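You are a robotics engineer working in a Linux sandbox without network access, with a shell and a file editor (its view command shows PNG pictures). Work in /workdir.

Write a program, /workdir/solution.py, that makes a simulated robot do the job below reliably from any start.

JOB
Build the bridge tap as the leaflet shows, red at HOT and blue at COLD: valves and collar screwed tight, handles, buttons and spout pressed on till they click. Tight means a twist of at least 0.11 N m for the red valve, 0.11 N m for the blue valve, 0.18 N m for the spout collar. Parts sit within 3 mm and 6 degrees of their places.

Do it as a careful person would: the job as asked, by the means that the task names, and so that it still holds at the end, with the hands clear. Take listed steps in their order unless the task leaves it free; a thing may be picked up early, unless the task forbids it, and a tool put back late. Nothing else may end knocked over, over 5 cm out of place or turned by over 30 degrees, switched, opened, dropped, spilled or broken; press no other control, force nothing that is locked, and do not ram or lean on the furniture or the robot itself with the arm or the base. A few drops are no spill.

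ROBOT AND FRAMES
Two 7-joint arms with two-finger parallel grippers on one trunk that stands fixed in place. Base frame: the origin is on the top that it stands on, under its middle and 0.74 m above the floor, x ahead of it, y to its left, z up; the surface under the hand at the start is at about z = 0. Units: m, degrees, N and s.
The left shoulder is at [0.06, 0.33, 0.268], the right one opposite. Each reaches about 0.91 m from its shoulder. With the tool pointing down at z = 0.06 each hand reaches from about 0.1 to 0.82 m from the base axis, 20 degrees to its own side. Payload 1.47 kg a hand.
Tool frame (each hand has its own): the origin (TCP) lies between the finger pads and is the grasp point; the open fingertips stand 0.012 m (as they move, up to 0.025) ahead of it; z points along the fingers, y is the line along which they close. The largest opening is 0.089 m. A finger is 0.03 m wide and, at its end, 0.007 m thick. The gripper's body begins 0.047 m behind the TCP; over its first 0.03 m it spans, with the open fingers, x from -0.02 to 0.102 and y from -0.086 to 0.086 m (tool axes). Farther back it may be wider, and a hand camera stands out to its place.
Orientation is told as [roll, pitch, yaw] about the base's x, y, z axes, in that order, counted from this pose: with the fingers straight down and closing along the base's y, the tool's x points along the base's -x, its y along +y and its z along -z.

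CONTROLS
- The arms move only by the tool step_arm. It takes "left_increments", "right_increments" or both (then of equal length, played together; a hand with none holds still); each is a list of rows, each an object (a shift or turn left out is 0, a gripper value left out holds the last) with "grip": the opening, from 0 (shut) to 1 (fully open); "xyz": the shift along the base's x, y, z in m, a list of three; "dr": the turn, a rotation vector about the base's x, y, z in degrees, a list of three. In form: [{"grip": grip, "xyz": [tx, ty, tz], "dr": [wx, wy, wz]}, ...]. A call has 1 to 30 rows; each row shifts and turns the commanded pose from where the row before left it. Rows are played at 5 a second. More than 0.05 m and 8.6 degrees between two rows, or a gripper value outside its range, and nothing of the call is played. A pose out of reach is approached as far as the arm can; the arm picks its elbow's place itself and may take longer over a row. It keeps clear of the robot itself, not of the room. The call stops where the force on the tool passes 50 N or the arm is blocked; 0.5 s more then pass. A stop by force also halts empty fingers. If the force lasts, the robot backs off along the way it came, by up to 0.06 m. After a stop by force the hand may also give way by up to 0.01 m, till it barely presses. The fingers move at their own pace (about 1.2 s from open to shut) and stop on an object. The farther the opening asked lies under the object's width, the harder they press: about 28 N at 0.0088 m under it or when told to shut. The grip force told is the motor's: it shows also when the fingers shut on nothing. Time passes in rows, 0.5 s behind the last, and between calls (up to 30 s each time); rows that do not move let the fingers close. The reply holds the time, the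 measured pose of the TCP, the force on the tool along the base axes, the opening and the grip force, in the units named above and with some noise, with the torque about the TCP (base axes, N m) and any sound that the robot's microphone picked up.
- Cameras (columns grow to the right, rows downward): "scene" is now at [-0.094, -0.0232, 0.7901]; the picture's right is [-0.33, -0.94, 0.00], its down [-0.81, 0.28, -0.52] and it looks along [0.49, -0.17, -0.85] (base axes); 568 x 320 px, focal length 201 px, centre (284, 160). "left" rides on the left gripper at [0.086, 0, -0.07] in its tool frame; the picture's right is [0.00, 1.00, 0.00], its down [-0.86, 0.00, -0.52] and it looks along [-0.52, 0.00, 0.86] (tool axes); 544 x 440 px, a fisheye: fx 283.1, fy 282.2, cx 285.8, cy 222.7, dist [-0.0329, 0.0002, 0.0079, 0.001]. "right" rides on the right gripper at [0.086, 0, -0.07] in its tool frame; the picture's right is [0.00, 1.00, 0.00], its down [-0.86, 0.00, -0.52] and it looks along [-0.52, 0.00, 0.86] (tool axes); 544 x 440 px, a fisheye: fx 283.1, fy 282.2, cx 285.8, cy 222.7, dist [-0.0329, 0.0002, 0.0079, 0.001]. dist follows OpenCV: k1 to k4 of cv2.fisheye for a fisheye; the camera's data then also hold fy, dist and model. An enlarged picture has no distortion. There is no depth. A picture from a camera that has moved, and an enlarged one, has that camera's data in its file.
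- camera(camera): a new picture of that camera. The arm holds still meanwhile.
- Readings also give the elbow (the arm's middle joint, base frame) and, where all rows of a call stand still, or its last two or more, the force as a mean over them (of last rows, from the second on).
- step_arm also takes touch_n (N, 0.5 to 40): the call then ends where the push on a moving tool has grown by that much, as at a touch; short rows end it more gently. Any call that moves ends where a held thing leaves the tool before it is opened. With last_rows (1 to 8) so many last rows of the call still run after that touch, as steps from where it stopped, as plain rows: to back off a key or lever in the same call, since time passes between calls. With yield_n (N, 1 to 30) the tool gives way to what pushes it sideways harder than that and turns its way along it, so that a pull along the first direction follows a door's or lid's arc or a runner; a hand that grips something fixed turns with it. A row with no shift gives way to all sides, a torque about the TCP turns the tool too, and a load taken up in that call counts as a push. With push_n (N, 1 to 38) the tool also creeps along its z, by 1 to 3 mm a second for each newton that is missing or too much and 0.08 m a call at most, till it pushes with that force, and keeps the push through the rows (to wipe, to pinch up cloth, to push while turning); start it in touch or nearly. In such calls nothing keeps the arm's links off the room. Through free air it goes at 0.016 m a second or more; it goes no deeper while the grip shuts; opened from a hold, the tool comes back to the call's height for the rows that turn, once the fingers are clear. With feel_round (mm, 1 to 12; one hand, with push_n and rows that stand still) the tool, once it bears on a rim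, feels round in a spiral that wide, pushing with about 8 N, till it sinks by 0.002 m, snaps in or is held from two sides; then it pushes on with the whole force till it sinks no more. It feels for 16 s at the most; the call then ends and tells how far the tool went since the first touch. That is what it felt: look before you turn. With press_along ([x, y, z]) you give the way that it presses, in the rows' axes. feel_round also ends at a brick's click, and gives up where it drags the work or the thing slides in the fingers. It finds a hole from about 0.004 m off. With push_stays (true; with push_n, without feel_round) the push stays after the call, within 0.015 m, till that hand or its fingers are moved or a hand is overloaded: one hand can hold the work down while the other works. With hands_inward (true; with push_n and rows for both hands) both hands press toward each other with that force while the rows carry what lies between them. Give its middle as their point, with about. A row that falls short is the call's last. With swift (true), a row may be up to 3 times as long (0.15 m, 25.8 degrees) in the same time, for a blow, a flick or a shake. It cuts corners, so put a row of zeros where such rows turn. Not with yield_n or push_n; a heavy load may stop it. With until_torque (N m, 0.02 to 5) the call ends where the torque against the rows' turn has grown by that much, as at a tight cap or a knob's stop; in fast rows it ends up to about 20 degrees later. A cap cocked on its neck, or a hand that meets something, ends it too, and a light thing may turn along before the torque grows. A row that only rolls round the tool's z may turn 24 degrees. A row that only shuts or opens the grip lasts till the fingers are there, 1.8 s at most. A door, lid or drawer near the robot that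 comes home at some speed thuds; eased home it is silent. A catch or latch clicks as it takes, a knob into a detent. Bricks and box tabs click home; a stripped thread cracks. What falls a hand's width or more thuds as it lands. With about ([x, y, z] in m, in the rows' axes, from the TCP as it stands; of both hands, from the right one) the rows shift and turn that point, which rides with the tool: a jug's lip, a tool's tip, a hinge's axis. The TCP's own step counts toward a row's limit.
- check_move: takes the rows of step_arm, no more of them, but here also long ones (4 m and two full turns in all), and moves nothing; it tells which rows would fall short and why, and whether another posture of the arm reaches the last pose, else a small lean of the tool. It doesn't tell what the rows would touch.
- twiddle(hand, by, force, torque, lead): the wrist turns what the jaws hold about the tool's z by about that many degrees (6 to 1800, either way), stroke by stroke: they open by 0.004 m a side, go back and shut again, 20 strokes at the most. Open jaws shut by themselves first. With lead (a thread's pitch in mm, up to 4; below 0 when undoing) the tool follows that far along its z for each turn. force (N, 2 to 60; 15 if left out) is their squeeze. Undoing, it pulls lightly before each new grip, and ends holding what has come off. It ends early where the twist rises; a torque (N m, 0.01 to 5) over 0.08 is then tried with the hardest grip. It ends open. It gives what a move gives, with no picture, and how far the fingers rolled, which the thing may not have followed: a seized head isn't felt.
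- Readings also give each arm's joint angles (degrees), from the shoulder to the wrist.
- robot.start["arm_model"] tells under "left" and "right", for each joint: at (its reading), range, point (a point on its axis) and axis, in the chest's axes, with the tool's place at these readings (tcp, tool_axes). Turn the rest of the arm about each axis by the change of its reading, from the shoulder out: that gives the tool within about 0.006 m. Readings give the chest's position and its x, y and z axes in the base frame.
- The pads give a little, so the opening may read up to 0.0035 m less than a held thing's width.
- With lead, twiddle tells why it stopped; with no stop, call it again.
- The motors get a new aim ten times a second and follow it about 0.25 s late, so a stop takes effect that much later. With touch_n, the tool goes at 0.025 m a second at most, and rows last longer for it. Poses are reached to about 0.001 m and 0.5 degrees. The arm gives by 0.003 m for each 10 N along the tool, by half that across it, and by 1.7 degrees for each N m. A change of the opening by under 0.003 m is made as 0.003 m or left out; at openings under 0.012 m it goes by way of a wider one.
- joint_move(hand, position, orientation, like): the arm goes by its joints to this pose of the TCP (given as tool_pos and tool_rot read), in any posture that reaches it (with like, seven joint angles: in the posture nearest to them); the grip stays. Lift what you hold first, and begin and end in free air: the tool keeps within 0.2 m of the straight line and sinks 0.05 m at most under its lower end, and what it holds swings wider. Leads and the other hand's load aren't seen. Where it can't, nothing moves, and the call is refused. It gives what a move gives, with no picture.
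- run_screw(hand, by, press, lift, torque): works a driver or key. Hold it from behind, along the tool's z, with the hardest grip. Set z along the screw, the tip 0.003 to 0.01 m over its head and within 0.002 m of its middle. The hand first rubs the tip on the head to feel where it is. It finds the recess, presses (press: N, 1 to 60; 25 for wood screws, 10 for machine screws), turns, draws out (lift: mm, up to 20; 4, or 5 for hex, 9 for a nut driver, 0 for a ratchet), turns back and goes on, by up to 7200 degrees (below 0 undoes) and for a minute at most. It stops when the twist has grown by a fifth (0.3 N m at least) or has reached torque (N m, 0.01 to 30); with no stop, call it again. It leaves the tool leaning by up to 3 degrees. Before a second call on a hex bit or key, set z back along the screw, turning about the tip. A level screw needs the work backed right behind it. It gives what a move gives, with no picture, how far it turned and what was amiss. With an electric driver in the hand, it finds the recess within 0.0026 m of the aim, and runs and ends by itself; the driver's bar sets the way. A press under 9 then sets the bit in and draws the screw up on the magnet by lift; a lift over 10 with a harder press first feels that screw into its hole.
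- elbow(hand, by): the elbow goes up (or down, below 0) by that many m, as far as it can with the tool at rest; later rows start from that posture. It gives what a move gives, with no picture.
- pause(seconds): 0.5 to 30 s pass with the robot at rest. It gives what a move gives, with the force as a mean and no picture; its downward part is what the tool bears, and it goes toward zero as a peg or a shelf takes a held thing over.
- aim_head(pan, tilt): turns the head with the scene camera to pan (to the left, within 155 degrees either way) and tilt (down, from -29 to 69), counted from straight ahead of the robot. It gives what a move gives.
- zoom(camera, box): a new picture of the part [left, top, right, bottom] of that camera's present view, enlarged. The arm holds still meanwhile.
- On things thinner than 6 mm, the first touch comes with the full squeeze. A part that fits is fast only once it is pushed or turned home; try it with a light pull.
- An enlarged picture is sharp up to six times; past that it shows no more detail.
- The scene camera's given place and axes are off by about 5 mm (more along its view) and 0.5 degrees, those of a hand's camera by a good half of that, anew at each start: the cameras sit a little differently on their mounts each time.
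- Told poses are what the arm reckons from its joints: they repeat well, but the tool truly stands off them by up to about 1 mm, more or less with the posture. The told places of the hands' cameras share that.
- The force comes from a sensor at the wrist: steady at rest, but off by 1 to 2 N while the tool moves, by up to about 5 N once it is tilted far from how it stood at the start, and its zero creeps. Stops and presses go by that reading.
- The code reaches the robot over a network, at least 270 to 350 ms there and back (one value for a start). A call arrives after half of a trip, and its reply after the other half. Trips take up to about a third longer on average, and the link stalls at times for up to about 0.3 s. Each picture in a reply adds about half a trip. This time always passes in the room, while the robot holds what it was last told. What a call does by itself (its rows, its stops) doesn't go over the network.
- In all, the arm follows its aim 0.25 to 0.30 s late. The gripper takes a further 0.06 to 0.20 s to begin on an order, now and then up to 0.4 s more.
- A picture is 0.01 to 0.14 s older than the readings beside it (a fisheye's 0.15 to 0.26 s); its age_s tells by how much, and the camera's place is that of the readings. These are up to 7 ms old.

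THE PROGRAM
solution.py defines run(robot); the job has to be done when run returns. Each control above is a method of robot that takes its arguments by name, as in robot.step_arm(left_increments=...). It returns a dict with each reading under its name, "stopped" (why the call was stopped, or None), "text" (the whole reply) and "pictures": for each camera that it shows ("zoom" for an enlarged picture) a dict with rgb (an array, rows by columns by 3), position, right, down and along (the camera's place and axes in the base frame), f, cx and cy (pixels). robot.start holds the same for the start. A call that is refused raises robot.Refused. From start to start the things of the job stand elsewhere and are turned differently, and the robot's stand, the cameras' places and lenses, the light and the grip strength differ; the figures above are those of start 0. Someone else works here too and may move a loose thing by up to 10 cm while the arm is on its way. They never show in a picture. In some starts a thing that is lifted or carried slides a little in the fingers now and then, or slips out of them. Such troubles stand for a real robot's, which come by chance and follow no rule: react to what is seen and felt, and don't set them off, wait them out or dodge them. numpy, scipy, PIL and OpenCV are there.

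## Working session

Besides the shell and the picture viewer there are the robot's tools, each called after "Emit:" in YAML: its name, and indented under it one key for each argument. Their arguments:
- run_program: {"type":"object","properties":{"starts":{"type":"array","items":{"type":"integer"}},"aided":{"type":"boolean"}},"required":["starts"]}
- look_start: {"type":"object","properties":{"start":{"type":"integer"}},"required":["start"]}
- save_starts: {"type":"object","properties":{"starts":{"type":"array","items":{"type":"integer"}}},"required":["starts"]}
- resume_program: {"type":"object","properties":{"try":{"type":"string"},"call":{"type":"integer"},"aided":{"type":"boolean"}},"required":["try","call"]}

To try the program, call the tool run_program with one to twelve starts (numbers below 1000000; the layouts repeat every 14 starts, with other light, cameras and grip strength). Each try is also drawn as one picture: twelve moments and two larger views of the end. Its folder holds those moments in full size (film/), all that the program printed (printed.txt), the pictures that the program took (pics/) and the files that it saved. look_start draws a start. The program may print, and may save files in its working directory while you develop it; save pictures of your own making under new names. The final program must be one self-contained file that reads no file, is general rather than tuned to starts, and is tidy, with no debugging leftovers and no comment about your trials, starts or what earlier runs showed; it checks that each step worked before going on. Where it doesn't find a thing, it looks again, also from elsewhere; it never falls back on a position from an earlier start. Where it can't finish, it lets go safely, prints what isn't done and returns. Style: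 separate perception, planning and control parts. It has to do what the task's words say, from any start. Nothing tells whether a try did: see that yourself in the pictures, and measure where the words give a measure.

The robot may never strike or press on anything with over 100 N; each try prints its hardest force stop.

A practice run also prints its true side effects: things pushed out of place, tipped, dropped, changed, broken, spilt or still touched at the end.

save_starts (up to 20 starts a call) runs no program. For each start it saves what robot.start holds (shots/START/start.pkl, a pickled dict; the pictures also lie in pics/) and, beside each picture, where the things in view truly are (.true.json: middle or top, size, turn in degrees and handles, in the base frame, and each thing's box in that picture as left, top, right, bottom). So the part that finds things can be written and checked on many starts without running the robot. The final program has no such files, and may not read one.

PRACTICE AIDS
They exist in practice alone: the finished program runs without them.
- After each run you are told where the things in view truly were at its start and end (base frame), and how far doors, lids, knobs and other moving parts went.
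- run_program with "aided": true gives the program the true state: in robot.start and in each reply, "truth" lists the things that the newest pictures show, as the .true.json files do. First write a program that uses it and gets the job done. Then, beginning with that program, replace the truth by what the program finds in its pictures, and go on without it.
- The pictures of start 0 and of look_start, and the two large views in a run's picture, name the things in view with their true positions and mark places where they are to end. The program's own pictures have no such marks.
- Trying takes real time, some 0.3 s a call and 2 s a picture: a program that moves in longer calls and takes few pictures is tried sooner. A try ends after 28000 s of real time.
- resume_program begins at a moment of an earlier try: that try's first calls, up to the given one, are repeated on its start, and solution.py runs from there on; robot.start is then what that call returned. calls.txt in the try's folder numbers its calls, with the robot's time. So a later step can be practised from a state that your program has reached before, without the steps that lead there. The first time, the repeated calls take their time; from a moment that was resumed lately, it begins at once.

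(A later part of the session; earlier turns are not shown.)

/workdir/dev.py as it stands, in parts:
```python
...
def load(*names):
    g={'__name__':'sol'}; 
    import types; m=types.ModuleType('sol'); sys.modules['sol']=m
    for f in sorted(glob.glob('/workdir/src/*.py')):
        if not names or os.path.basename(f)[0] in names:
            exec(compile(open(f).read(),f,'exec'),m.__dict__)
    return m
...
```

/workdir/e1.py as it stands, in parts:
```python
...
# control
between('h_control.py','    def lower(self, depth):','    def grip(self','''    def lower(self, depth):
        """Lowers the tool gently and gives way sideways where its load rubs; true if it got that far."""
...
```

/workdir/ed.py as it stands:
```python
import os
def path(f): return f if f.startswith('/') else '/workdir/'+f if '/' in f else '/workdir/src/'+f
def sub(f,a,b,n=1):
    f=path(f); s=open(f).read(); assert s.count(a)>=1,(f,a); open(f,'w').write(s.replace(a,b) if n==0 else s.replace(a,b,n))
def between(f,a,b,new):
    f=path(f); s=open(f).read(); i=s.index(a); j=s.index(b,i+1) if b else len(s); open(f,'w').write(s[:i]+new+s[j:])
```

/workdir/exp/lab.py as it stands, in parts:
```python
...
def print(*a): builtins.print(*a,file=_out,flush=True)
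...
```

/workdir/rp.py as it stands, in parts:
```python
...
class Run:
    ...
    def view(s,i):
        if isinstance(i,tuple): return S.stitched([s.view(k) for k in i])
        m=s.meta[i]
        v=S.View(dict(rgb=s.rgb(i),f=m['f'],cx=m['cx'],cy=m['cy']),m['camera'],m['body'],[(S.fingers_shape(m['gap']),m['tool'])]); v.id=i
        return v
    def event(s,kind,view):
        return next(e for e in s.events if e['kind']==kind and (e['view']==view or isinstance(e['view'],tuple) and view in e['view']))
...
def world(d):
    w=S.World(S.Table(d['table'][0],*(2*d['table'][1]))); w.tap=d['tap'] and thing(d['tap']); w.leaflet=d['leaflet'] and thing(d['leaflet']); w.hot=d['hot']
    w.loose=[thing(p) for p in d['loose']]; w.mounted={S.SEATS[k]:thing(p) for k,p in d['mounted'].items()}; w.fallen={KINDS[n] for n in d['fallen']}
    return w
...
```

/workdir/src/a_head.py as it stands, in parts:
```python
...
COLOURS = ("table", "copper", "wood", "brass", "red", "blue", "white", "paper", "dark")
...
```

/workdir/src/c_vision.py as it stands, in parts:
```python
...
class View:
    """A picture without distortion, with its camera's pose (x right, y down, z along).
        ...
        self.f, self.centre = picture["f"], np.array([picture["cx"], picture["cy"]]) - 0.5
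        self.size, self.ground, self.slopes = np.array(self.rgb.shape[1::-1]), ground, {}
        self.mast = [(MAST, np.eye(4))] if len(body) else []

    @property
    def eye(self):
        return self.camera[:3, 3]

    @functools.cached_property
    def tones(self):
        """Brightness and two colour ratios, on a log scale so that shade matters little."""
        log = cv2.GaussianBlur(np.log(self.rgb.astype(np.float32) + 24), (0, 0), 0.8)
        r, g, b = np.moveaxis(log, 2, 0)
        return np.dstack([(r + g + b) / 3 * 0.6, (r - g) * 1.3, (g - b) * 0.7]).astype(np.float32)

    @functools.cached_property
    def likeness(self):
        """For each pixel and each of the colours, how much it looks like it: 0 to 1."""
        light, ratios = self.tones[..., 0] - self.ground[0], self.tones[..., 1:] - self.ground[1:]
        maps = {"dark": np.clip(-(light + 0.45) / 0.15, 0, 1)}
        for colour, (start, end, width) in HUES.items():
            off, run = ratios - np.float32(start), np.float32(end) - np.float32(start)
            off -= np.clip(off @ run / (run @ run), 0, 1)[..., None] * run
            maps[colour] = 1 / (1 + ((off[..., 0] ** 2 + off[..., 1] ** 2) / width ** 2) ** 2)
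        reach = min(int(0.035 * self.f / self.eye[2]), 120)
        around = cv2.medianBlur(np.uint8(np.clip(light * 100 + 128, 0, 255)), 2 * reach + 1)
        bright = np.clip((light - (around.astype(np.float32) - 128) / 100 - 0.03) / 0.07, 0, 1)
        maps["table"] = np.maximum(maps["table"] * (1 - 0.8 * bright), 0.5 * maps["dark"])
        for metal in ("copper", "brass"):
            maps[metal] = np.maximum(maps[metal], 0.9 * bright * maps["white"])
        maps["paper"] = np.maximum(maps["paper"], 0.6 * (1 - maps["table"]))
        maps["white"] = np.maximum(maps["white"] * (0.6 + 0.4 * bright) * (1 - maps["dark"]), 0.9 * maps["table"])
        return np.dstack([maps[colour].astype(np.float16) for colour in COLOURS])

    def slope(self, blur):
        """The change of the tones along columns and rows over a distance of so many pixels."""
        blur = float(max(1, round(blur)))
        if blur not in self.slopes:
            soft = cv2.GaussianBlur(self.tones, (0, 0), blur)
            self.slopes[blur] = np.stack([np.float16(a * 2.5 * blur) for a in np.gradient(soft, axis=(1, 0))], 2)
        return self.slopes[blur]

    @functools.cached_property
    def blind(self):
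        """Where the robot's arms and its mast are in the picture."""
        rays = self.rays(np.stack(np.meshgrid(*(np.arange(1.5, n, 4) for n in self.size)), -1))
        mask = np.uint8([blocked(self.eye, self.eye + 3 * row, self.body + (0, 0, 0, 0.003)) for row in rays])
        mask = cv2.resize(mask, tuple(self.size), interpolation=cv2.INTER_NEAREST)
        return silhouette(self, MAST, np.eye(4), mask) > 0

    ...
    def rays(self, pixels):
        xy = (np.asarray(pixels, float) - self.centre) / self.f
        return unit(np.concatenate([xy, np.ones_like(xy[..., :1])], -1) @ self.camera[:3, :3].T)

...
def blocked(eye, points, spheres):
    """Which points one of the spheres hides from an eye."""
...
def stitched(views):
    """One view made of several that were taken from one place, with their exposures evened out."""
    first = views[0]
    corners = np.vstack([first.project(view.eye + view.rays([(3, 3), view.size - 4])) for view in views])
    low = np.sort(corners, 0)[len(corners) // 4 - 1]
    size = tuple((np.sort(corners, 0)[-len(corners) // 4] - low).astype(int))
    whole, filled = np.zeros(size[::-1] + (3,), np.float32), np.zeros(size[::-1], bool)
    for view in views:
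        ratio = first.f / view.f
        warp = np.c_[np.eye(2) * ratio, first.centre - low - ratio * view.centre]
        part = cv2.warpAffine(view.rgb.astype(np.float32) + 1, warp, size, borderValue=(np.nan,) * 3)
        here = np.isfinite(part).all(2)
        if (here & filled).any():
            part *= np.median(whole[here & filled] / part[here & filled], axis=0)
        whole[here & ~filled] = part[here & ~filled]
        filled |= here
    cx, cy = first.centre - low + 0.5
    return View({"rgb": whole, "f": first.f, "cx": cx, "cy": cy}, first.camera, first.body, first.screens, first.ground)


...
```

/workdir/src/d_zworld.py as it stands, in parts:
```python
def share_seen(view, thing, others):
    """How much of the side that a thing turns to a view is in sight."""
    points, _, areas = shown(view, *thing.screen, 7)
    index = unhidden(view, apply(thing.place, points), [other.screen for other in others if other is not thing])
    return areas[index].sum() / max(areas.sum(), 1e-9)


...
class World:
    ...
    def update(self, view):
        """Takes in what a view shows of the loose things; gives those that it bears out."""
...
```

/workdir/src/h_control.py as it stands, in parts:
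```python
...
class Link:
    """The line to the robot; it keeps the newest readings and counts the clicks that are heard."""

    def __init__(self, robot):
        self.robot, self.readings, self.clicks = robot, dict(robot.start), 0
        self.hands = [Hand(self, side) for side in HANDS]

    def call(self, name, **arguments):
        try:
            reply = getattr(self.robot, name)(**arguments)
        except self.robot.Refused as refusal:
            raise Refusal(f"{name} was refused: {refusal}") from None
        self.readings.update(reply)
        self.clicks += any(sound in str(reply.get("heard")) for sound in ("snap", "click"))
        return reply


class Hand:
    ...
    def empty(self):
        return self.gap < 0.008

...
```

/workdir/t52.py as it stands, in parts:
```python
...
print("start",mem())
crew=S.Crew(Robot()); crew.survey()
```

```bash
cd /workdir && export OMP_NUM_THREADS=1 OPENBLAS_NUM_THREADS=1 && sed 's/^crew=S.Crew(Robot()); crew.survey()/tracemalloc.start(1)\nof=S.World.find_fixtures\ndef ff(*a):\n    of(*a); print("traced",[x>>20 for x in tracemalloc.get_traced_memory()])\n    for s in tracemalloc.take_snapshot().statistics("traceback")[:12]: print(s.size>>20,s.count,str(s.traceback[-1])[-60:])\n    sys.exit()\nS.World.find_fixtures=ff\ncrew=S.Crew(Robot()); crew.survey()/' t52.py > t53.py && python3 t53.py 038_start76 2>&1 | tail -14; sed -n '/def find_fixtures/,/def read_labels/p' src/d_zworld.py; sed -n '/^class Evidence/,/^def /p' src/d_zfind.py
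```

```text
find_fixtures 4.9s [760, 384, 339]
traced [171, 274]
25 5 /workdir/src/c_vision.py:34
25 4 /workdir/src/c_vision.py:124
2 5 /workdir/src/c_vision.py:69
0 11 /workdir/t53.py:30
0 30 /workdir/src/a_head.py:249
0 2383 <frozen importlib._bootstrap_external>:781
0 1928 /workdir/src/c_vision.py:266
0 1333 /workdir/src/d_zfind.py:161
0 16 /workdir/src/a_head.py:271
0 575 <frozen importlib._bootstrap>:488
    def find_fixtures(self, views):
        """Looks for the tap and the leaflet in several views at once."""
        evidences, found = [Evidence(view, self.table) for view in views], []

        def merit(thing):
            ratings = [rate(evidence, thing) for evidence in evidences]
            return sum(rating.merit for rating in ratings if rating.seen > 0.3 and rating.edges > 0.35)

        for kind, slacks in ((TAP, (0.012,)), (LEAFLET, (0.04, 0.012))):
            guesses = sightings(evidences, kind, kind.rests, self.table, [])[:4]
            things = [refined(views, sharpened(evidences, guess), found, slacks) for _, guess in guesses]
            best = max(things, key=merit, default=None)
            if best is None or merit(best) <= 0:
                return
            found.append(best)
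            for evidence in evidences:
                evidence.add(best)
        self.tap, self.leaflet = found
        self.read_labels(views)

    def read_labels(self, views):
class Evidence:
    """What a view shows of each colour that neither the table nor the things known so far account for."""

    def __init__(self, view, table, things=()):
        self.view, self.things, self.explained = view, [], view.likeness[..., 0].copy()
        top = Shape([Prism(rectangle(*np.outer(table.half - 0.015, (-1, 1)).ravel() / MM), -1, 0)], 1)
        self.open = ~view.blind & (silhouette(view, top, table.place) > 0)
        self.open[[0, -1]] = self.open[:, [0, -1]] = False
        for shape, place in view.screens:
            self.open &= ~grown(silhouette(view, shape, place), 0.001 * view.scale(place[:3, 3]))
        self.gains = view.likeness - self.explained[..., None]
        self.gains[~self.open] = 0
        for thing in things:
            self.add(thing)

    def add(self, thing):
        """Accounts for a thing. Others may stand before its wooden parts, or be hidden behind it."""
        view, shape = self.view, thing.kind.shape
        for colour in shape.colours:
            mask = silhouette(view, shape, thing.place, colour=colour)
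            at = np.nonzero(grown(mask, (0.0015 + 0.015 * shape.radius) * view.scale(thing.middle)) & self.open)
            likeness = view.likeness[at]
            own = np.sqrt(likeness[:, COLOURS.index(colour)]) if colour == "wood" else 1
            self.explained[at] = np.maximum(self.explained[at], own)
            self.gains[at] = np.maximum(likeness - self.explained[at][:, None], 0)
        self.things.append(thing)

    def gain(self, points, colours, shifts=np.zeros(3)):
        """How much better these colours would explain the picture at these points, moved by each of the shifts."""
        view = self.view
        lens = view.camera[:3, :3] @ np.array([[view.f, 0, 0], [0, view.f, 0], [*(view.centre + 0.5), 1]])
        a, b = np.float32((points - view.eye) @ lens), np.float32(shifts @ lens)[..., None, :]
        depth = np.maximum(a[..., 2] + b[..., 2], 0.005)
        column, row = (np.clip((a[..., k] + b[..., k]) / depth, 0, view.size[k] - 1).astype(np.int32) for k in (0, 1))
        return np.float32(self.gains.ravel()[(row * view.size[0] + column) * len(COLOURS) + colours])

    def near(self, points, kind):
        """Which points appear close to unexplained pixels of a kind's main colour."""
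        view, colour = self.view, np.bincount(kind.shape.skin[2]).argmax()
        step = 1 + int(0.0015 * view.f / view.eye[2])
        blur = 1 + int(kind.shape.radius * view.f / view.eye[2] / step)
        news = cv2.blur(np.maximum(np.float32(self.gains[::step, ::step, colour]), 0), (blur, blur))
        pixels = view.project(points)
        return view.shows(pixels) & (view.read(news, np.minimum(pixels / step, np.array(news.shape[::-1]) - 1)) > 0.08)


def floor_under(points, kind, upright, things):
```

```bash
cd /workdir && export OMP_NUM_THREADS=1 OPENBLAS_NUM_THREADS=1 && grep -n "^COLOURS" src/*.py && python3 - <<'E'
from ed import *
between('c_vision.py','    def slope(self, blur):','    @functools.cached_property\n    def blind','''    def slope(self, blur):
        """The change of the tones along columns and rows over a distance of so many pixels; the newest are kept."""
        blur = float(max(1, round(blur)))
        if blur not in self.slopes:
            self.slopes = dict(list(self.slopes.items())[-(1 if self.size[0] > 600 else 4):])
            slope = self.slopes[blur] = np.empty(self.tones.shape[:2] + (2, 3), np.float16)
            for k in range(3):
                soft = cv2.GaussianBlur(self.tones[..., k], (0, 0), blur) * (2.5 * blur)
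                slope[..., 0, k], slope[..., 1, k] = np.gradient(soft, axis=(1, 0))
        return self.slopes[blur]

''')
sub('c_vision.py','''        return np.dstack([(r + g + b) / 3 * 0.6, (r - g) * 1.3, (g - b) * 0.7]).astype(np.float32)
''','''        return np.dstack([(r + g + b) / 3 * 0.6, (r - g) * 1.3, (g - b) * 0.7])
''')
sub('c_vision.py','''        return np.dstack([maps[colour].astype(np.float16) for colour in COLOURS])
''','''        return np.dstack([np.float16(maps.pop(colour)) for colour in COLOURS])
''')
sub('c_vision.py','''    return View({"rgb": whole, "f": first.f, "cx": cx, "cy": cy}, first.camera, first.body, first.screens, first.ground)
''','''    picture = {"rgb": np.float16(whole), "f": first.f, "cx": cx, "cy": cy}
    return View(picture, first.camera, first.body, first.screens, first.ground)
''')
E
grep -n "\.rgb" src/*.py | cut -c1-160; python3 t52.py 038_start76 2>&1 | grep -v "zoom off" | uniq | tail -32; python3 - <<'E'
from dev import *
S=load(); v=S.View(dict(rgb=np.zeros((50,50,3),np.uint8),f=1,cx=1,cy=1),np.eye(4)); print(v.tones.dtype, v.slope(2).dtype)
E
```

```text
src/a_head.py:24:COLOURS = ("table", "copper", "wood", "brass", "red", "blue", "white", "paper", "dark")
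src/c_vision.py:20:        self.rgb, self.camera, self.body, self.screens = picture["rgb"], camera, body, tuple(screens)
src/c_vision.py:22:        self.size, self.ground, self.slopes = np.array(self.rgb.shape[1::-1]), ground, {}
src/c_vision.py:32:        log = cv2.GaussianBlur(np.log(self.rgb.astype(np.float32) + 24), (0, 0), 0.8)
src/c_vision.py:131:        part = cv2.warpAffine(view.rgb.astype(np.float32) + 1, warp, size, borderValue=(np.nan,) * 3)
src/c_vision.py:144:    canvas = np.zeros(view.rgb.shape[:2], np.uint8) if canvas is None else canvas
start [406, 95, 95]
find_table 0.3s [545, 113, 109]
plan_berth 0.9s [545, 125, 112]
plan_berth 0.8s [545, 125, 112]
best_lookout 0.6s [545, 112, 108]
   slope [544 544] 2.0 [545, 120, 120]
   slope [544 544] 3.0 [545, 128, 128]
   slope [544 544] 4.0 [545, 135, 135]
true_mount 1.2s [545, 141, 105]
stitched 0.3s [545, 154, 141]
learn_ground 0.1s [545, 162, 162]
best_lookout 0.4s [545, 162, 162]
   slope [544 544] 2.0 [545, 162, 162]
   slope [544 544] 3.0 [545, 162, 162]
   slope [544 544] 4.0 [545, 162, 162]
true_mount 0.9s [545, 164, 164]
stitched 0.3s [555, 178, 178]
learn_ground 0.1s [565, 187, 187]
   slope [1057 1059] 2.0 [665, 288, 281]
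   slope [1057 1059] 1.0 [669, 293, 293]
   slope [1057 1059] 1.0 [682, 306, 306]
   slope [1057 1059] 7.0 [682, 306, 306]
   slope [1057 1059] 2.0 [682, 306, 306]
   slope [1057 1059] 1.0 [682, 306, 306]
find_fixtures 3.3s [682, 306, 287]
learn_ground 0.0s [682, 287, 287]
update 1.9s [682, 287, 287]
learn_ground 0.0s [682, 287, 287]
update 1.7s [682, 287, 287]
float32 float16
```

```bash
cd /workdir && python3 - <<'E'
from ed import *
sub('h_control.py','''        self.clicks += any(sound in str(reply.get("heard")) for sound in ("snap", "click"))
''','''        heard = str(reply.get("heard"))
        self.clicks += ("snap" in heard or "click" in heard) - ("pop" in heard)
''')
sub('h_control.py','''    """The line to the robot; it keeps the newest readings and counts the clicks that are heard."""
''','''    """The line to the robot; it keeps the newest readings and counts the parts heard to click on and not pop off."""
''')
E
awk '/===== red valve/,/===== blue valve/' runs/038_start70/out.txt | grep -v -E "held|align|on_seat" | cut -c1-175 | head -70
```

```text
  66.5 ===== red valve at HOT call 46 [623, 290]
  87.1  view 19 2.0s valve block 1.65, cross handle 1.63, red valve 1.65, nylon bush 1.69 | missing 
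  87.1  plan [174.3 -207.5 12.0] tilt 91 left RELAY>90 cost 3.7 gap 39.8 lean 15/90 9.3s
 140.6  view 20 1.1s red valve 1.71 | missing 
 140.6  again [-1.5 -0.9 -0.4][0.2 0.8 -0.1]
 155.8 TROUBLE the red valve did not come between the fingers as it should ['do', 'bring', 'pick'] call 65
 180.9  view 21 2.7s valve block 1.82, red valve 1.70, red button 1.84, blue valve 0.48, nylon bush 1.67, valve shroud 0.11 | missing 
 180.9  plan [110.4 -250.7 12.0] tilt 90 left RELAY>90 cost 2.1 gap 79.0 lean 30/97 2.5s
 199.8  view 22 1.3s red button 1.46 | missing ['red valve']
 199.8  NOT THERE
 217.1  view 23 1.4s valve block 0.59, cross handle 1.62, red valve 1.72 | missing 
 222.7  view 24 1.5s valve block 0.62, cross handle 1.62, red valve 1.71 | missing 
 222.7  plan [112.1 -249.7 12.0] tilt 90 left RELAY>90 cost 1.9 gap 79.0 lean 30/97 8.0s
 249.1  view 25 1.2s  | missing ['red valve']
 249.1  NOT THERE
 266.6  view 26 1.5s valve block 1.69, cross handle 1.64, red valve 1.71 | missing 
 278.7  view 27 1.8s valve block 1.69, cross handle 1.62, red valve 1.70 | missing 
 278.7  plan [112.2 -249.4 12.0] tilt 90 left RELAY>90 cost 1.9 gap 79.0 lean 30/97 8.5s
 308.8  view 28 1.3s  | missing ['red valve']
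 308.8  NOT THERE
 328.5  view 29 1.1s cross handle 1.63, red valve 1.69 | missing 
 335.8  view 30 2.0s cross handle 1.63, red valve 1.67, nylon bush 1.56 | missing 
 335.8  plan [111.7 -249.5 12.0] tilt 91 right RELAY>90 cost 4.2 gap 79.0 lean 30/97 8.6s
 388.7  view 31 1.3s red button 1.48 | missing ['red valve']
 388.7  NOT THERE
 405.2  view 32 2.2s valve block 1.77, red valve 1.68, blue valve 1.63, cross handle 0.43, nylon bush 0.47 | missing 
 415.4  view 33 2.4s valve block 1.80, red valve 1.68, cross handle 1.59, blue valve 1.62, nylon bush 1.59 | missing 
 415.4  plan [113.3 -250.5 12.0] tilt 91 right RELAY>90 cost 3.8 gap 79.0 lean 30/97 8.6s
 444.5  view 34 1.1s red button 1.47 | missing ['red valve']
 444.5  NOT THERE
 457.6  view 35 2.4s valve block 1.81, red valve 1.68, cross handle 1.60, blue valve 1.58, nylon bush 0.50 | missing 
 467.0  view 36 2.2s valve block 1.77, red valve 1.68, cross handle 1.59, blue valve 1.63, nylon bush 1.57 | missing 
 467.0  plan [113.3 -250.2 12.0] tilt 91 left RELAY>90 cost 2.4 gap 79.0 lean 30/97 8.8s
 504.3  view 37 1.2s  | missing ['red valve']
 504.3  NOT THERE
 520.9  view 38 1.3s valve block 1.69, cross handle 1.63, red valve 1.71 | missing 
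 528.1  view 39 1.5s valve block 0.61, cross handle 1.61, red valve 1.71 | missing 
 528.1  plan [112.0 -249.6 12.0] tilt 90 left RELAY>90 cost 2.0 gap 79.0 lean 30/97 9.1s
 558.6  view 40 1.3s  | missing ['red valve']
 558.6  NOT THERE
 578.0  view 41 1.5s valve block 1.73, cross handle 1.62, red valve 1.70 | missing 
 587.8  view 42 1.9s valve block 0.57, cross handle 1.61, red valve 1.70 | missing 
 587.8  plan [111.5 -249.3 12.4] tilt 88 right RELAY>90 cost 4.3 gap 79.0 lean 30/90 10.4s
 640.2  view 43 1.5s red valve 1.77 | missing 
 640.2  again [-0.3 -0.9 0.5][-0.3 -1.1 -0.5]
 657.5  picked gap 0.066 27.3
 684.2  let go [319.3 -423.4 12.2] tilt 90 lowest 0.1
 694.8 TROUBLE the red valve could not be picked up ['do', 'bring'] call 237
 733.3  view 47 1.5s valve shroud 1.81, red valve 1.71, nylon bush 1.80 | missing 
 733.3  plan [317.9 -420.4 12.5] tilt 88 right direct cost 2.8 gap 39.8 lean 13/75 0.8s
 766.6  view 48 2.1s red valve 1.77, nylon bush 1.66 | missing 
 766.6  again [1.5 -0.0 0.6][-0.0 1.7 -0.2]
 790.8  picked gap 0.0276 28.2
 822.6  lower r steps 1 foot [276.5 -233.2 108.8] off [-0.3 -1.0 0.8] F [-0.2 -1.3 -0.2]
 955.0  tight after 1080 M [-0.16  0.15  0.33] F [-8.  -1.7  1.2] 0.024 right
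 959.7 ===== blue valve at COLD call 344 [623, 292]
```

```bash
cd /workdir && export OMP_NUM_THREADS=1 OPENBLAS_NUM_THREADS=1 && python3 rp.py 038_start70 20 21 22 25 31 43; sed -n '/    def update(self, view)/,/    def reconsider/p' src/d_zworld.py; sed -n '/^class Rating/,/^def snapped/p;/^def rate/,/^def /p' src/d_zfind.py | head -90; sed -n '/^def share_seen/,/^def /p' src/d_zworld.py
```

```text
    def update(self, view):
        """Takes in what a view shows of the loose things; gives those that it bears out."""
        if not self.learn_ground(view):
            return []
        evidence, kept, guesses = Evidence(view, self.table, self.fixed), [], []
        for thing in self.loose:
            seen = share_seen(view, thing, self.things)
            if seen > 0.75:
                guesses.append(thing)
            elif seen < 0.3 or not 0 < rate(evidence, thing).colour < 0.3:
                kept.append(thing)
        for thing in kept:
            if thing.trust > 1 or thing.kind in BLOCKS:
                evidence.add(thing)
        won = []
        for kinds in (BLOCKS, PARTS):
            found = [(np.inf, thing) for thing in guesses if thing.kind in kinds]
            for kind in (kind for kind in kinds if self.needed(kind)):
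                rests = kind.rests + (kind.falls if kind in self.fallen else ())
                found += sightings([evidence], kind, rests, self.table, evidence.things)
            won += winners(evidence, found)
        for kind in (kind for kind in PARTS if kind in self.fallen and kind.falls):
            if sum(thing.kind is kind for thing in evidence.things) < kind.count:
                won += strays(evidence, kind, self.table)
        won = [new for new in won if not any(old.trust > new.trust and overlap(old, new) for old in kept)]
        faint = [old for old in guesses if old.trust > 0.6 and rate(evidence, old).news > 0.25]
        kept += [Thing(old.kind, old.place, old.trust - 0.6) for old in faint]
        self.loose = won + [old for old in kept if not any(overlap(old, new) for new in won)]
        return won

    def reconsider(self, views, thing):
class Rating:
    """How a view bears out a thing.

    seen is the share of it in sight, colour and edges tell how well these agree, clear is the share
    of its surroundings that is accounted for, and news the share of it that nothing else explains.
    """
    seen: float = 0.0
    colour: float = 0.0
    edges: float = 0.0
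    clear: float = 0.0
    news: float = 0.0
    area: float = 0.0

    @property
    def fair(self):
        return self.seen > 0.4 and self.edges > 0.38 and (self.colour > 0.5 or self.colour > 0.35 and self.edges > 0.55)

    @property
    def good(self):
        return self.fair and self.news > 0.12

    @property
    def sure(self):
        return self.good and self.seen > 0.85 and self.clear > 0.75 and self.edges > 0.45

    @property
    def merit(self):
        return self.news * self.area * self.edges ** 2 * self.clear


def rate(evidence, thing):
def rate(evidence, thing):
    view, screens = evidence.view, [other.screen for other in evidence.things]
    view, screens = evidence.view, [other.screen for other in evidence.things]
    points, colours, areas = shown(view, *thing.screen, 3)
    points, colours, areas = shown(view, *thing.screen, 3)
    index, trace = unhidden(view, apply(thing.place, points), screens), Trace(view, *thing.screen, screens, most=150)
    index, trace = unhidden(view, apply(thing.place, points), screens), Trace(view, *thing.screen, screens, most=150)
    if len(index) == 0 or len(trace) < 10 or not propped(thing, evidence.things):
    if len(index) == 0 or len(trace) < 10 or not propped(thing, evidence.things):
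        return Rating()
        return Rating()
    points, colours, weights = apply(thing.place, points[index]), colours[index], areas[index]
    points, colours, weights = apply(thing.place, points[index]), colours[index], areas[index]
    likeness = view.read(view.likeness, view.project(points))[np.arange(len(index)), colours]
    likeness = view.read(view.likeness, view.project(points))[np.arange(len(index)), colours]
    rim, normals = trace.drawn(thing.place)
    rim, normals = trace.drawn(thing.place)
    halo = np.vstack([rim + normals * side * 0.003 * trace.scale for side in (-1, 1)])
    halo = np.vstack([rim + normals * side * 0.003 * trace.scale for side in (-1, 1)])
    mask = silhouette(view, *thing.screen)
    mask = silhouette(view, *thing.screen)
    inside = [view.read(mask, halo + off * 0.002 * trace.scale) for off in np.vstack([np.eye(2), -np.eye(2)])]
    inside = [view.read(mask, halo + off * 0.002 * trace.scale) for off in np.vstack([np.eye(2), -np.eye(2)])]
    halo = halo[~np.any(inside, axis=0) & view.read(evidence.open, halo)]
    halo = halo[~np.any(inside, axis=0) & view.read(evidence.open, halo)]
    return Rating(weights.sum() / areas.sum(), weights @ likeness / weights.sum(),
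    return Rating(weights.sum() / areas.sum(), weights @ likeness / weights.sum(),
                  trace.support(thing.place, 0.0006).mean(),
                  trace.support(thing.place, 0.0006).mean(),
                  np.mean(view.read(evidence.explained, halo) > 0.25) if len(halo) else 1.0,
                  np.mean(view.read(evidence.explained, halo) > 0.25) if len(halo) else 1.0,
                  weights @ evidence.gain(points, colours) / weights.sum(), weights.sum())
                  weights @ evidence.gain(points, colours) / weights.sum(), weights.sum())




def usual(thing):
def usual(thing):
    """Whether a thing rests as it was set out, and not as it may after a fall."""
    return thing.place[2, 2] > 0.7 or not thing.kind.falls


def winners(evidence, guesses):
    """Lets rough guesses compete for the unexplained pixels; gives those that hold."""
    queue, won = [(0.8 * gain, thing, None) for gain, thing in guesses], []
    while queue:
        _, thing, rivals = queue.pop(max(range(len(queue)), key=lambda k: queue[k][0]))
        if rivals is None:
            points, colours, areas = shown(evidence.view, *thing.screen, 7)
            if evidence.gain(apply(thing.place, points), colours) @ areas <= 0.1 * areas.sum():
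                continue
            roughs = [sharpened([evidence], thing)] + ([thing] if thing.trust > 0 else [])
            thing = max((refined([evidence.view], rough, evidence.things) for rough in roughs),
                        key=lambda option: rate(evidence, option).merit)
        rating = rate(evidence, thing)
        if rating.good and rivals == len(won):
            thing.trust = rating.sure + rating.seen * rating.edges * rating.clear
            evidence.add(thing)
def share_seen(view, thing, others):
    """How much of the side that a thing turns to a view is in sight."""
    points, _, areas = shown(view, *thing.screen, 7)
    index = unhidden(view, apply(thing.place, points), [other.screen for other in others if other is not thing])
    return areas[index].sum() / max(areas.sum(), 1e-9)


def overlap(a, b):
```

View /workdir/m.png

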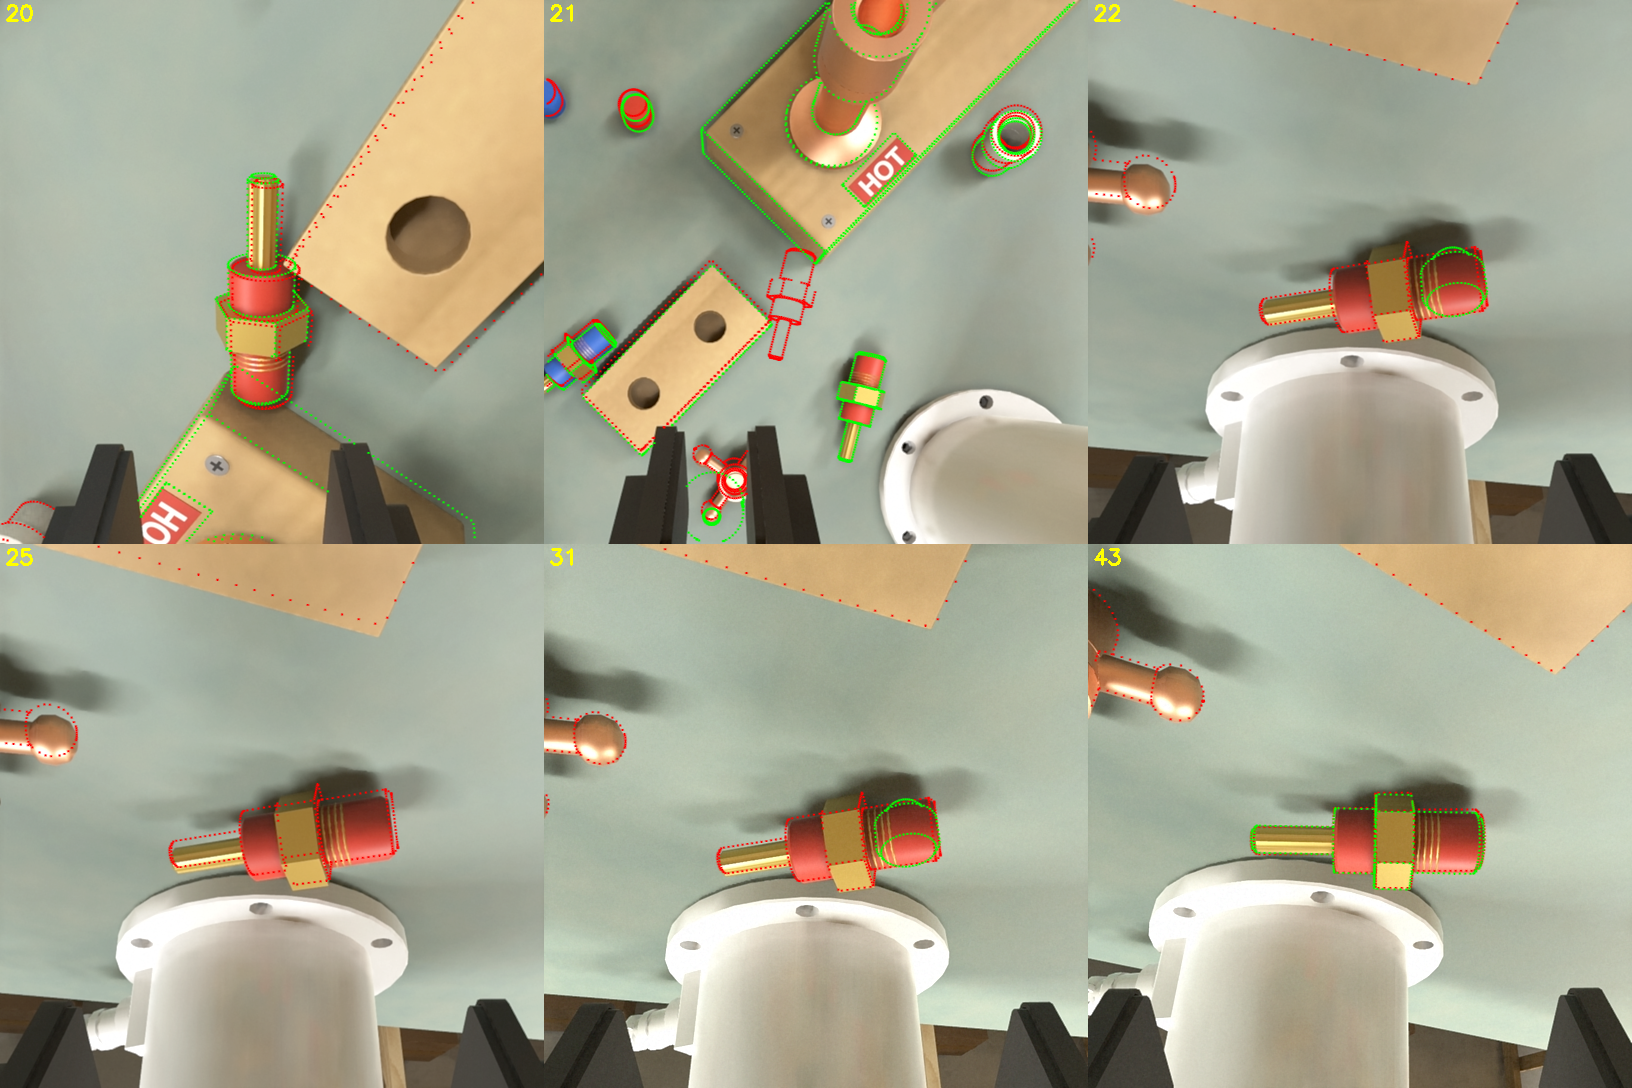

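```bash
cd /workdir && export OMP_NUM_THREADS=1 OPENBLAS_NUM_THREADS=1 && cat > t54.py <<'E'
from rp import *
r=Run('038_start70')
for i in (22,25,28,31,34,37,40,43):
    e=r.event('update',i); w=world(e['world']); v=r.view(i); t=[t for t in w.loose if t.kind is S.RED_VALVE][0]
    print(i,'seen %.2f'%S.share_seen(v,t,w.things),[(x.kind.name,round(x.trust,2)) for x in w.update(v)])
E
python3 t54.py; python3 - <<'E'
from ed import *
sub('c_vision.py','''        mask = np.uint8([blocked(self.eye, self.eye + 3 * row, self.body + (0, 0, 0, 0.003)) for row in rays])
''','''        ends = self.eye + rays * np.minimum(self.eye[2] / np.maximum(-rays[..., 2:], 1e-3), 3)
        mask = np.uint8([blocked(self.eye, row, self.body + (0, 0, 0, 0.003)) for row in ends])
''')
E
echo; python3 t54.py; for s in 72 75 77; do echo "== $s"; grep -B7 -A7 TROUBLE runs/038_start$s/out.txt | grep -v -E "align| view " | cut -c1-165; done
```

```text
22 seen 1.00 [('red index button', np.float64(1.46))]
25 seen 1.00 []
28 seen 1.00 []
31 seen 1.00 [('red index button', np.float64(1.48))]
34 seen 1.00 [('red index button', np.float64(1.47))]
37 seen 1.00 []
40 seen 1.00 []
43 seen 1.00 [('red valve', np.float64(1.77))]

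22 seen 1.00 [('red valve', np.float64(1.72))]
25 seen 1.00 [('red valve', np.float64(1.72))]
28 seen 1.00 [('red valve', np.float64(1.72))]
31 seen 1.00 [('red valve', np.float64(1.73))]
34 seen 1.00 [('red valve', np.float64(1.72))]
37 seen 1.00 [('red valve', np.float64(1.72))]
40 seen 1.00 [('red valve', np.float64(1.72))]
43 seen 1.00 [('red valve', np.float64(1.76))]
== 72
 619.3   held 42 [-0.0 -0.1 0.1][0.1 0.2 0.0] 0.79
 621.5   held 43 [-0.0 -0.0 -0.0][0.0 -0.1 -0.0] 0.77
 634.2  lower r steps 4 foot [228.9 -159.8 115.2] off [1.1 0.9 -0.8] F [-0.1 -0.   0.2]
 642.1   on_seat 44 [-6.6 -3.7 -2.6][-4.6 7.2 -0.0] 0.49 0.15 0.59
 642.1 TROUBLE the valve shroud at HOT does not sit right ['do', 'bring', 'insert', 'check'] call 349
 654.4   on_seat 45 [-0.1 -0.0 0.6][-0.0 -0.1 0.0] 0.50 0.18
 654.4 ===== valve shroud at COLD call 355 [623, 275]
 663.1  plan [189.4 -573.0 15.5] tilt 0 right direct cost 3.2 gap 49.5 lean 0/0 16.4s
 687.0  again [-0.3 -1.0 0.0][0.0 0.0 0.0]
--
1038.0 ===== blue index button at COLD call 585 [623, 276]
1045.4  plan [279.9 -19.5 7.8] tilt 0 left direct cost 2.0 gap 31.0 lean 15/15 7.3s
1061.8  again [0.4 0.8 0.0][0.0 0.0 0.0]
1070.6   held 78 [-0.8 -0.0 0.1][0.0 -2.6 0.0] 0.89
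1070.6  picked gap 0.0189 27.9
1070.6 TROUBLE the blue index button cannot be set down as it is held ['do', 'bring', 'insert', 'carry'] call 599
1073.5   held 79 [0.2 -0.0 -0.0][0.0 0.8 -0.0] 0.79
1079.5   held 80 [0.0 0.0 -0.0][0.0 0.2 -0.0] 0.81
1085.3  let go [365.5 -52.5 8.3] tilt 0 lowest 0.6
1113.8   on_seat 81 None 0.21 0.54
1146.9  reconsider [83, 84, 85] blue index button tilt 0 -> ('tilt 0', '[364.1 -51.0 7.8]', '1.50') 2.7s
== 75
 884.3  STUCK l steps 15 foot [229.5 -240.4 151.5] off [-1.9 0.6 0.5] F [-0.3  0.1  7.4]
 887.4   held 68 [-0.0 -0.0 0.0][0.1 -0.1 0.1] 0.87
 914.7  STUCK l steps 15 foot [229.4 -240.7 151.3] off [-2.0 0.7 0.3] F [-0.1 -0.7  8.7]
 917.8   held 69 [0.0 -0.0 -0.0][0.0 -0.0 0.0] 0.87
 942.4  STUCK l steps 13 foot [229.2 -240.6 151.6] off [-1.2 0.8 0.6] F [0.1 0.4 8.2]
 945.5 TROUBLE the cross handle at COLD did not go in ['do', 'bring', 'insert'] call 539
 950.1   held 70 [0.1 -0.0 -0.1][0.0 0.1 0.0] 0.88
 957.5   held 71 [-0.4 -0.0 0.3][0.1 -0.3 0.0] 0.87
 965.2  let go [355.4 -215.1 11.6] tilt 0 lowest 0.6
 993.8   on_seat 72 None 0.17 0.51
1022.8  reconsider [74, 75, 76] cross handle tilt 0 -> ('tilt 0', '[356.9 -214.0 11.0]', '1.50') 2.1s
== 77
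1501.4   held 85 [1.1 -0.1 0.9][0.1 -0.1 0.0] 0.95
1501.4  picked gap 0.0416 27.4
1510.7   held 86 [0.4 0.0 -0.2][0.0 0.2 -0.0] 0.95
1513.3   held 87 [0.0 -0.0 0.0][0.0 0.0 0.0] 0.95
1518.9  lower r steps 0 foot [229.5 -250.4 124.6] off [-1.8 0.1 0.1] F [-5.9 -0.7 -7.3]
1528.0 TROUBLE the right hand fell short ['do', 'bring', 'insert', 'let_go', 'creep'] call 686
1553.7   on_seat 88 [0.1 -0.0 4.8][0.1 0.2 0.0] 0.81 0.12
1561.7   on_seat 89 [0.1 0.1 4.2][-0.3 0.1 0.0] 0.76 0.11
1660.9  tight after 1077 M [ 0.06 -0.15  0.6 ] F [0.4 2.4 0. ] 0.0404 left
1664.8   on_seat 90 [0.0 -0.1 0.1][0.0 0.1 0.0] 0.80 0.15
```

```bash
cd /workdir && awk '/===== cross handle at COLD/,/===== red index/' runs/038_start75/out.txt | grep -E "align|STUCK|lower|press|CLICK|plan" | cut -c1-140; echo; awk '$2>1510 && $2<1545' runs/038_start77/moves.txt | sed "s/'//g;s/, /,/g;s/  */ /g" | cut -c1-260; awk '/===== spout collar/,/TROUBLE/' runs/038_start77/out.txt | grep -E "plan|align" | cut -c1-140; grep -n "firm" src/*.py | cut -c1-200
```

```text
 648.7  plan [94.9 205.8 11.0] tilt 0 right RELAY>0 cost 1.3 gap 71.7 lean 15/15 1.7s
 718.9  plan [375.9 -14.3 11.0] tilt 0 left direct cost 1.2 gap 57.5 lean 10/10 0.6s
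 760.1   align 62 [-1.3 -2.0] -> [227.3 -241.9] yaw -0.06 rise -2.7 share 0.58
 764.7   align 63 [0.4 0.3] -> [227.7 -241.6] yaw -0.05 rise -2.4 share 0.58
 793.7  STUCK l steps 16 foot [229.5 -240.2 151.7] off [-2.3 0.2 0.7] F [-0.2  0.8  6.9]
 796.9   align 64 [-0.4 -0.0] -> [227.3 -241.6] yaw -0.05 rise -2.5 share 0.55
 825.7  STUCK l steps 16 foot [229.5 -240.1 151.6] off [-2.7 0.5 0.6] F [0.3 0.3 8. ]
 828.8   align 65 [0.5 -0.0] -> [227.8 -241.6] yaw -0.04 rise -2.4 share 0.58
 850.3  STUCK l steps 11 foot [229.7 -240.6 151.7] off [-2.1 0.6 0.7] F [ 0.1 -0.2  8.4]
 853.4   align 66 [-0.2 0.2] -> [227.5 -241.4] yaw -0.04 rise -2.4 share 0.55
 857.2   align 67 [0.1 0.1] -> [227.6 -241.3] yaw -0.03 rise -2.2 share 0.51
 884.3  STUCK l steps 15 foot [229.5 -240.4 151.5] off [-1.9 0.6 0.5] F [-0.3  0.1  7.4]
 887.4   align 68 [-0.2 -0.3] -> [227.4 -241.5] yaw -0.03 rise -2.3 share 0.57
 914.7  STUCK l steps 15 foot [229.4 -240.7 151.3] off [-2.0 0.7 0.3] F [-0.1 -0.7  8.7]
 917.8   align 69 [0.3 0.7] -> [227.8 -240.8] yaw -0.02 rise -2.3 share 0.51
 942.4  STUCK l steps 13 foot [229.2 -240.6 151.6] off [-1.2 0.8 0.6] F [0.1 0.4 8.2]
 993.8   align 72 [3.9 1.5] -> [231.7 -239.3] yaw -0.01 rise -0.3 share 0.54
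1022.8  plan [356.9 -214.0 11.0] tilt 0 left direct cost 1.2 gap 57.5 lean 10/10 0.5s
1062.1   align 79 [-4.4 -2.5] -> [227.3 -241.8] yaw -0.00 rise -2.7 share 0.59
1066.5   align 80 [0.1 0.2] -> [227.4 -241.6] yaw 0.00 rise -2.6 share 0.57
1095.1  STUCK l steps 16 foot [229.4 -240.5 151.7] off [-2.2 0.5 0.7] F [0.4 0.  8.2]
1098.1   align 81 [0.5 0.6] -> [227.9 -241.0] yaw 0.00 rise -1.0 share 0.51
1121.4  lower l steps 12 foot [229.7 -240.7 151.6] off [-1.5 1.0 0.6] F [-0.7 -0.   7.4]
1135.7  pressed from z [179.8] by [0.0 0.4 -1.8]
1143.3   align 82 [-0.4 -0.4] -> [227.5 -241.4] yaw 0.01 rise -2.2 share 0.71

676 1510.7 step r (3,{xyz: [0.0,0.0,-0.004],dr: [0.0,0.0,0.0]}) {touch_n: 7} | [0.2361,-0.2448,0.1947] [0.3,0.0,-140.2] lag [0.2 0.2 0.2][-0.2 0.0 -0.2] F [0.8,-0.8,0.2] M [0.13,0.11,0.02] 0.0416 27.8 [ 26. -61. 0. 166. 0. 75. -14.] 
678 1513.3 step r (2,{xyz: [-0.0002,-0.0002,-0.0051],dr: [-0.0734,0.0619,-0.0986]}) | [0.2361,-0.2451,0.1847] [0.3,0.0,-140.2] lag [0.6 0.2 0.5][-0.0 -0.1 -0.0] F [0.9,-0.8,0.4] M [0.13,0.12,0.04] 0.0416 27.2 [ 26. -61. 0. 168. 0. 73. -14.] 
680 1515.8 step r (1,{xyz: [0.0,0.0001,0.0002],dr: [-0.0213,0.0146,0.0]}) | [0.2361,-0.2451,0.1849] [0.3,0.0,-140.2] lag [0.6 0.1 0.5][0.0 -0.1 -0.0] F [1.0,-0.8,0.4] M [0.13,0.13,0.03] 0.0416 27.7 [ 26. -61. 0. 168. 0. 73. -14.] 
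681 1518.9 step r (10,{xyz: [0.0,0.0,-0.0028],dr: [-0.0,0.0,0.0]}) {touch_n: 3} | [0.2368,-0.2444,0.1584] [0.1,0.3,-140.3] lag [1.3 0.8 1.9][0.3 -0.2 -0.1] F [5.2,3.4,-6.9] M [0.25,0.03,0.01] 0.0408 25.4 [ 26. -60. 0. 172. 0. 68. -14.] stopped in row 10 (right
682 1520.6 step r (3,{xyz: [0.0013,0.0008,-0.0],dr: [0.0,0.0,0.0]}) | [0.2368,-0.2444,0.1584] [0.1,0.3,-140.3] lag [0.0 0.0 0.0][0.3 -0.2 -0.1] F [5.1,3.3,-6.9] M [0.3,-0.01,0.03] 0.0404 25.6 [ 26. -60. 0. 172. 0. 68. -14.] 
683 1523.0 step r (2,{grip: 0.455}) | [0.2367,-0.2444,0.1582] [0.1,0.2,-140.2] lag [-0.1 0.0 -0.2][0.3 -0.1 0.0] F [0.7,-0.8,0.9] M [0.11,0.11,0.03] 0.0408 1.0 [ 26. -60. 0. 172. 0. 68. -14.] 
684 1524.4 step r (2,{grip: 0.4887}) | [0.2367,-0.2444,0.1582] [0.1,0.2,-140.2] lag [-0.1 0.0 -0.2][0.3 -0.1 0.0] F [0.7,-0.8,1.1] M [0.12,0.1,0.03] 0.0436 0.0 [ 26. -60. 0. 172. 0. 68. -14.] 
685 1526.0 step r (2,{grip: 0.6059}) | [0.2367,-0.2444,0.1581] [0.1,0.2,-140.2] lag [-0.1 0.0 -0.3][0.3 -0.1 0.0] F [0.8,-0.8,0.7] M [0.13,0.11,0.04] 0.0536 0.0 [ 26. -60. 0. 172. 0. 68. -14.] 
686 1528.0 step r (5,{xyz: [-0.0,0.0,0.005],dr: [-0.0,0.0,0.0]}) {touch_n: 7} | [0.2374,-0.2446,0.1867] [0.3,-0.1,-140.2] lag [0.6 -0.3 3.3][-0.1 -0.0 0.0] F [0.8,-0.8,1.0] M [0.13,0.12,0.02] 0.0536 0.1 [ 26. -60. 0. 167. 0. 73. -14.] 
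687 1530.0 step l (5,{}) | [0.3893,0.5609,0.3977] [-0.1,2.1,-145.0] lag [0.1 0.2 -0.4][0.1 -0.0 -0.0] F [-0.1,0.4,0.2] M [-0.06,-0.03,-0.01] 0.016 0.0 [-35. -15. -0. 105. -0. 88. 0.] 
688 1532.1 step r (5,{}) | [0.2374,-0.2446,0.1865] [0.2,-0.2,-140.2] lag [0.6 -0.3 3.1][-0.0 0.1 -0.0] F [0.9,-1.0,0.6] M [0.15,0.14,0.02] 0.0536 0.0 [ 26. -60. 0. 167. 0. 73. -14.] 
689 1534.9 step r (9,{xyz: [0.0001,-0.0,0.0048],dr: [-0.0054,0.011,-0.0]}) {touch_n: 15} | [0.2378,-0.2448,0.2299] [0.3,-0.2,-140.2] lag [0.4 -0.3 3.4][-0.1 -0.1 0.0] F [0.6,-1.0,0.6] M [0.16,0.09,0.01] 0.0536 0.0 [ 25. -60. 0. 160. 0. 80. -14.] 
690 1537.3 join r [-21. -45. 0. 142. 0. 83. -9.] | [0.3002,-0.4227,0.3045] [0.2,0.6,168.4] lag [62.8 -178.2 78.0][0.2 -0.8 -51.4] F [0.5,-0.5,1.0] M [0.08,0.07,0.02] 0.0536 0.1 [-22. -45. 0. 142. 0. 83. -10.] 
691 1539.4 join r [-68. -30. 0. 123. 0. 85. -5.] | [0.1825,-0.6326,0.3615] [0.0,1.2,116.6] lag [-117.0 -210.4 57.6][-0.2 -0.7 -51.7] F [0.7,-0.8,1.0] M [0.13,0.1,0.01] 0.0536 0.1 [-66. -30. -2. 123. -1. 86. -4.] 
692 1542.3 join r [-115. -15. 0. 105. 0. 88. 0.] | [-0.1089,-0.6945,0.3987] [0.1,2.0,65.1] lag [-291.3 -62.1 37.9][-0.7 -0.1 -51.6] F [0.2,-0.9,0.8] M [0.16,0.02,0.02] 0.0536 0.1 [-111. -15. -4. 105. -1. 88. 1.] 
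693 1544.3 step r (1,{}) | [-0.1095,-0.6942,0.3985] [0.1,2.0,65.1] lag [-0.1 0.1 0.4][0.0 0.1 0.1] F [0.6,-0.8,0.9] M [0.13,0.08,0.01] 0.0536 0.0 [-111. -15. -4. 105. -1. 88. 1.] 
1459.1  plan [291.3 -445.9 12.7] tilt 0 right direct cost 3.1 gap 53.8 lean 0/0 17.9s
1510.7   align 86 [-0.2 -0.1] -> [228.1 -251.5] yaw -0.15 rise -0.5 share 0.57
1513.3   align 87 [0.0 0.1] -> [228.1 -251.4] yaw -0.17 rise -0.3 share 0.56
src/b_parts.py:108:    A firm hold lets the part be pressed home in the fingers. Where a shape is given, the pads keep off
src/b_parts.py:116:    firm: bool = True
src/b_parts.py:208:BY_HEAD = Hold(0.019, 0.019, stretch((0, 8), (0, 14)), 4, firm=False)
src/j_job.py:288:        """Lowers the held part, and presses it home if it clicks and is held firmly; true if it went in.
src/j_job.py:290:        A part that is not held firmly must not bear on anything on the way, as it would tip in the fingers and jam.
src/j_job.py:295:        if hold.firm:
src/j_job.py:381:        directs = (True, False) if self.kind.holds[0].firm and self.resets % 2 == 0 else (False,)
```

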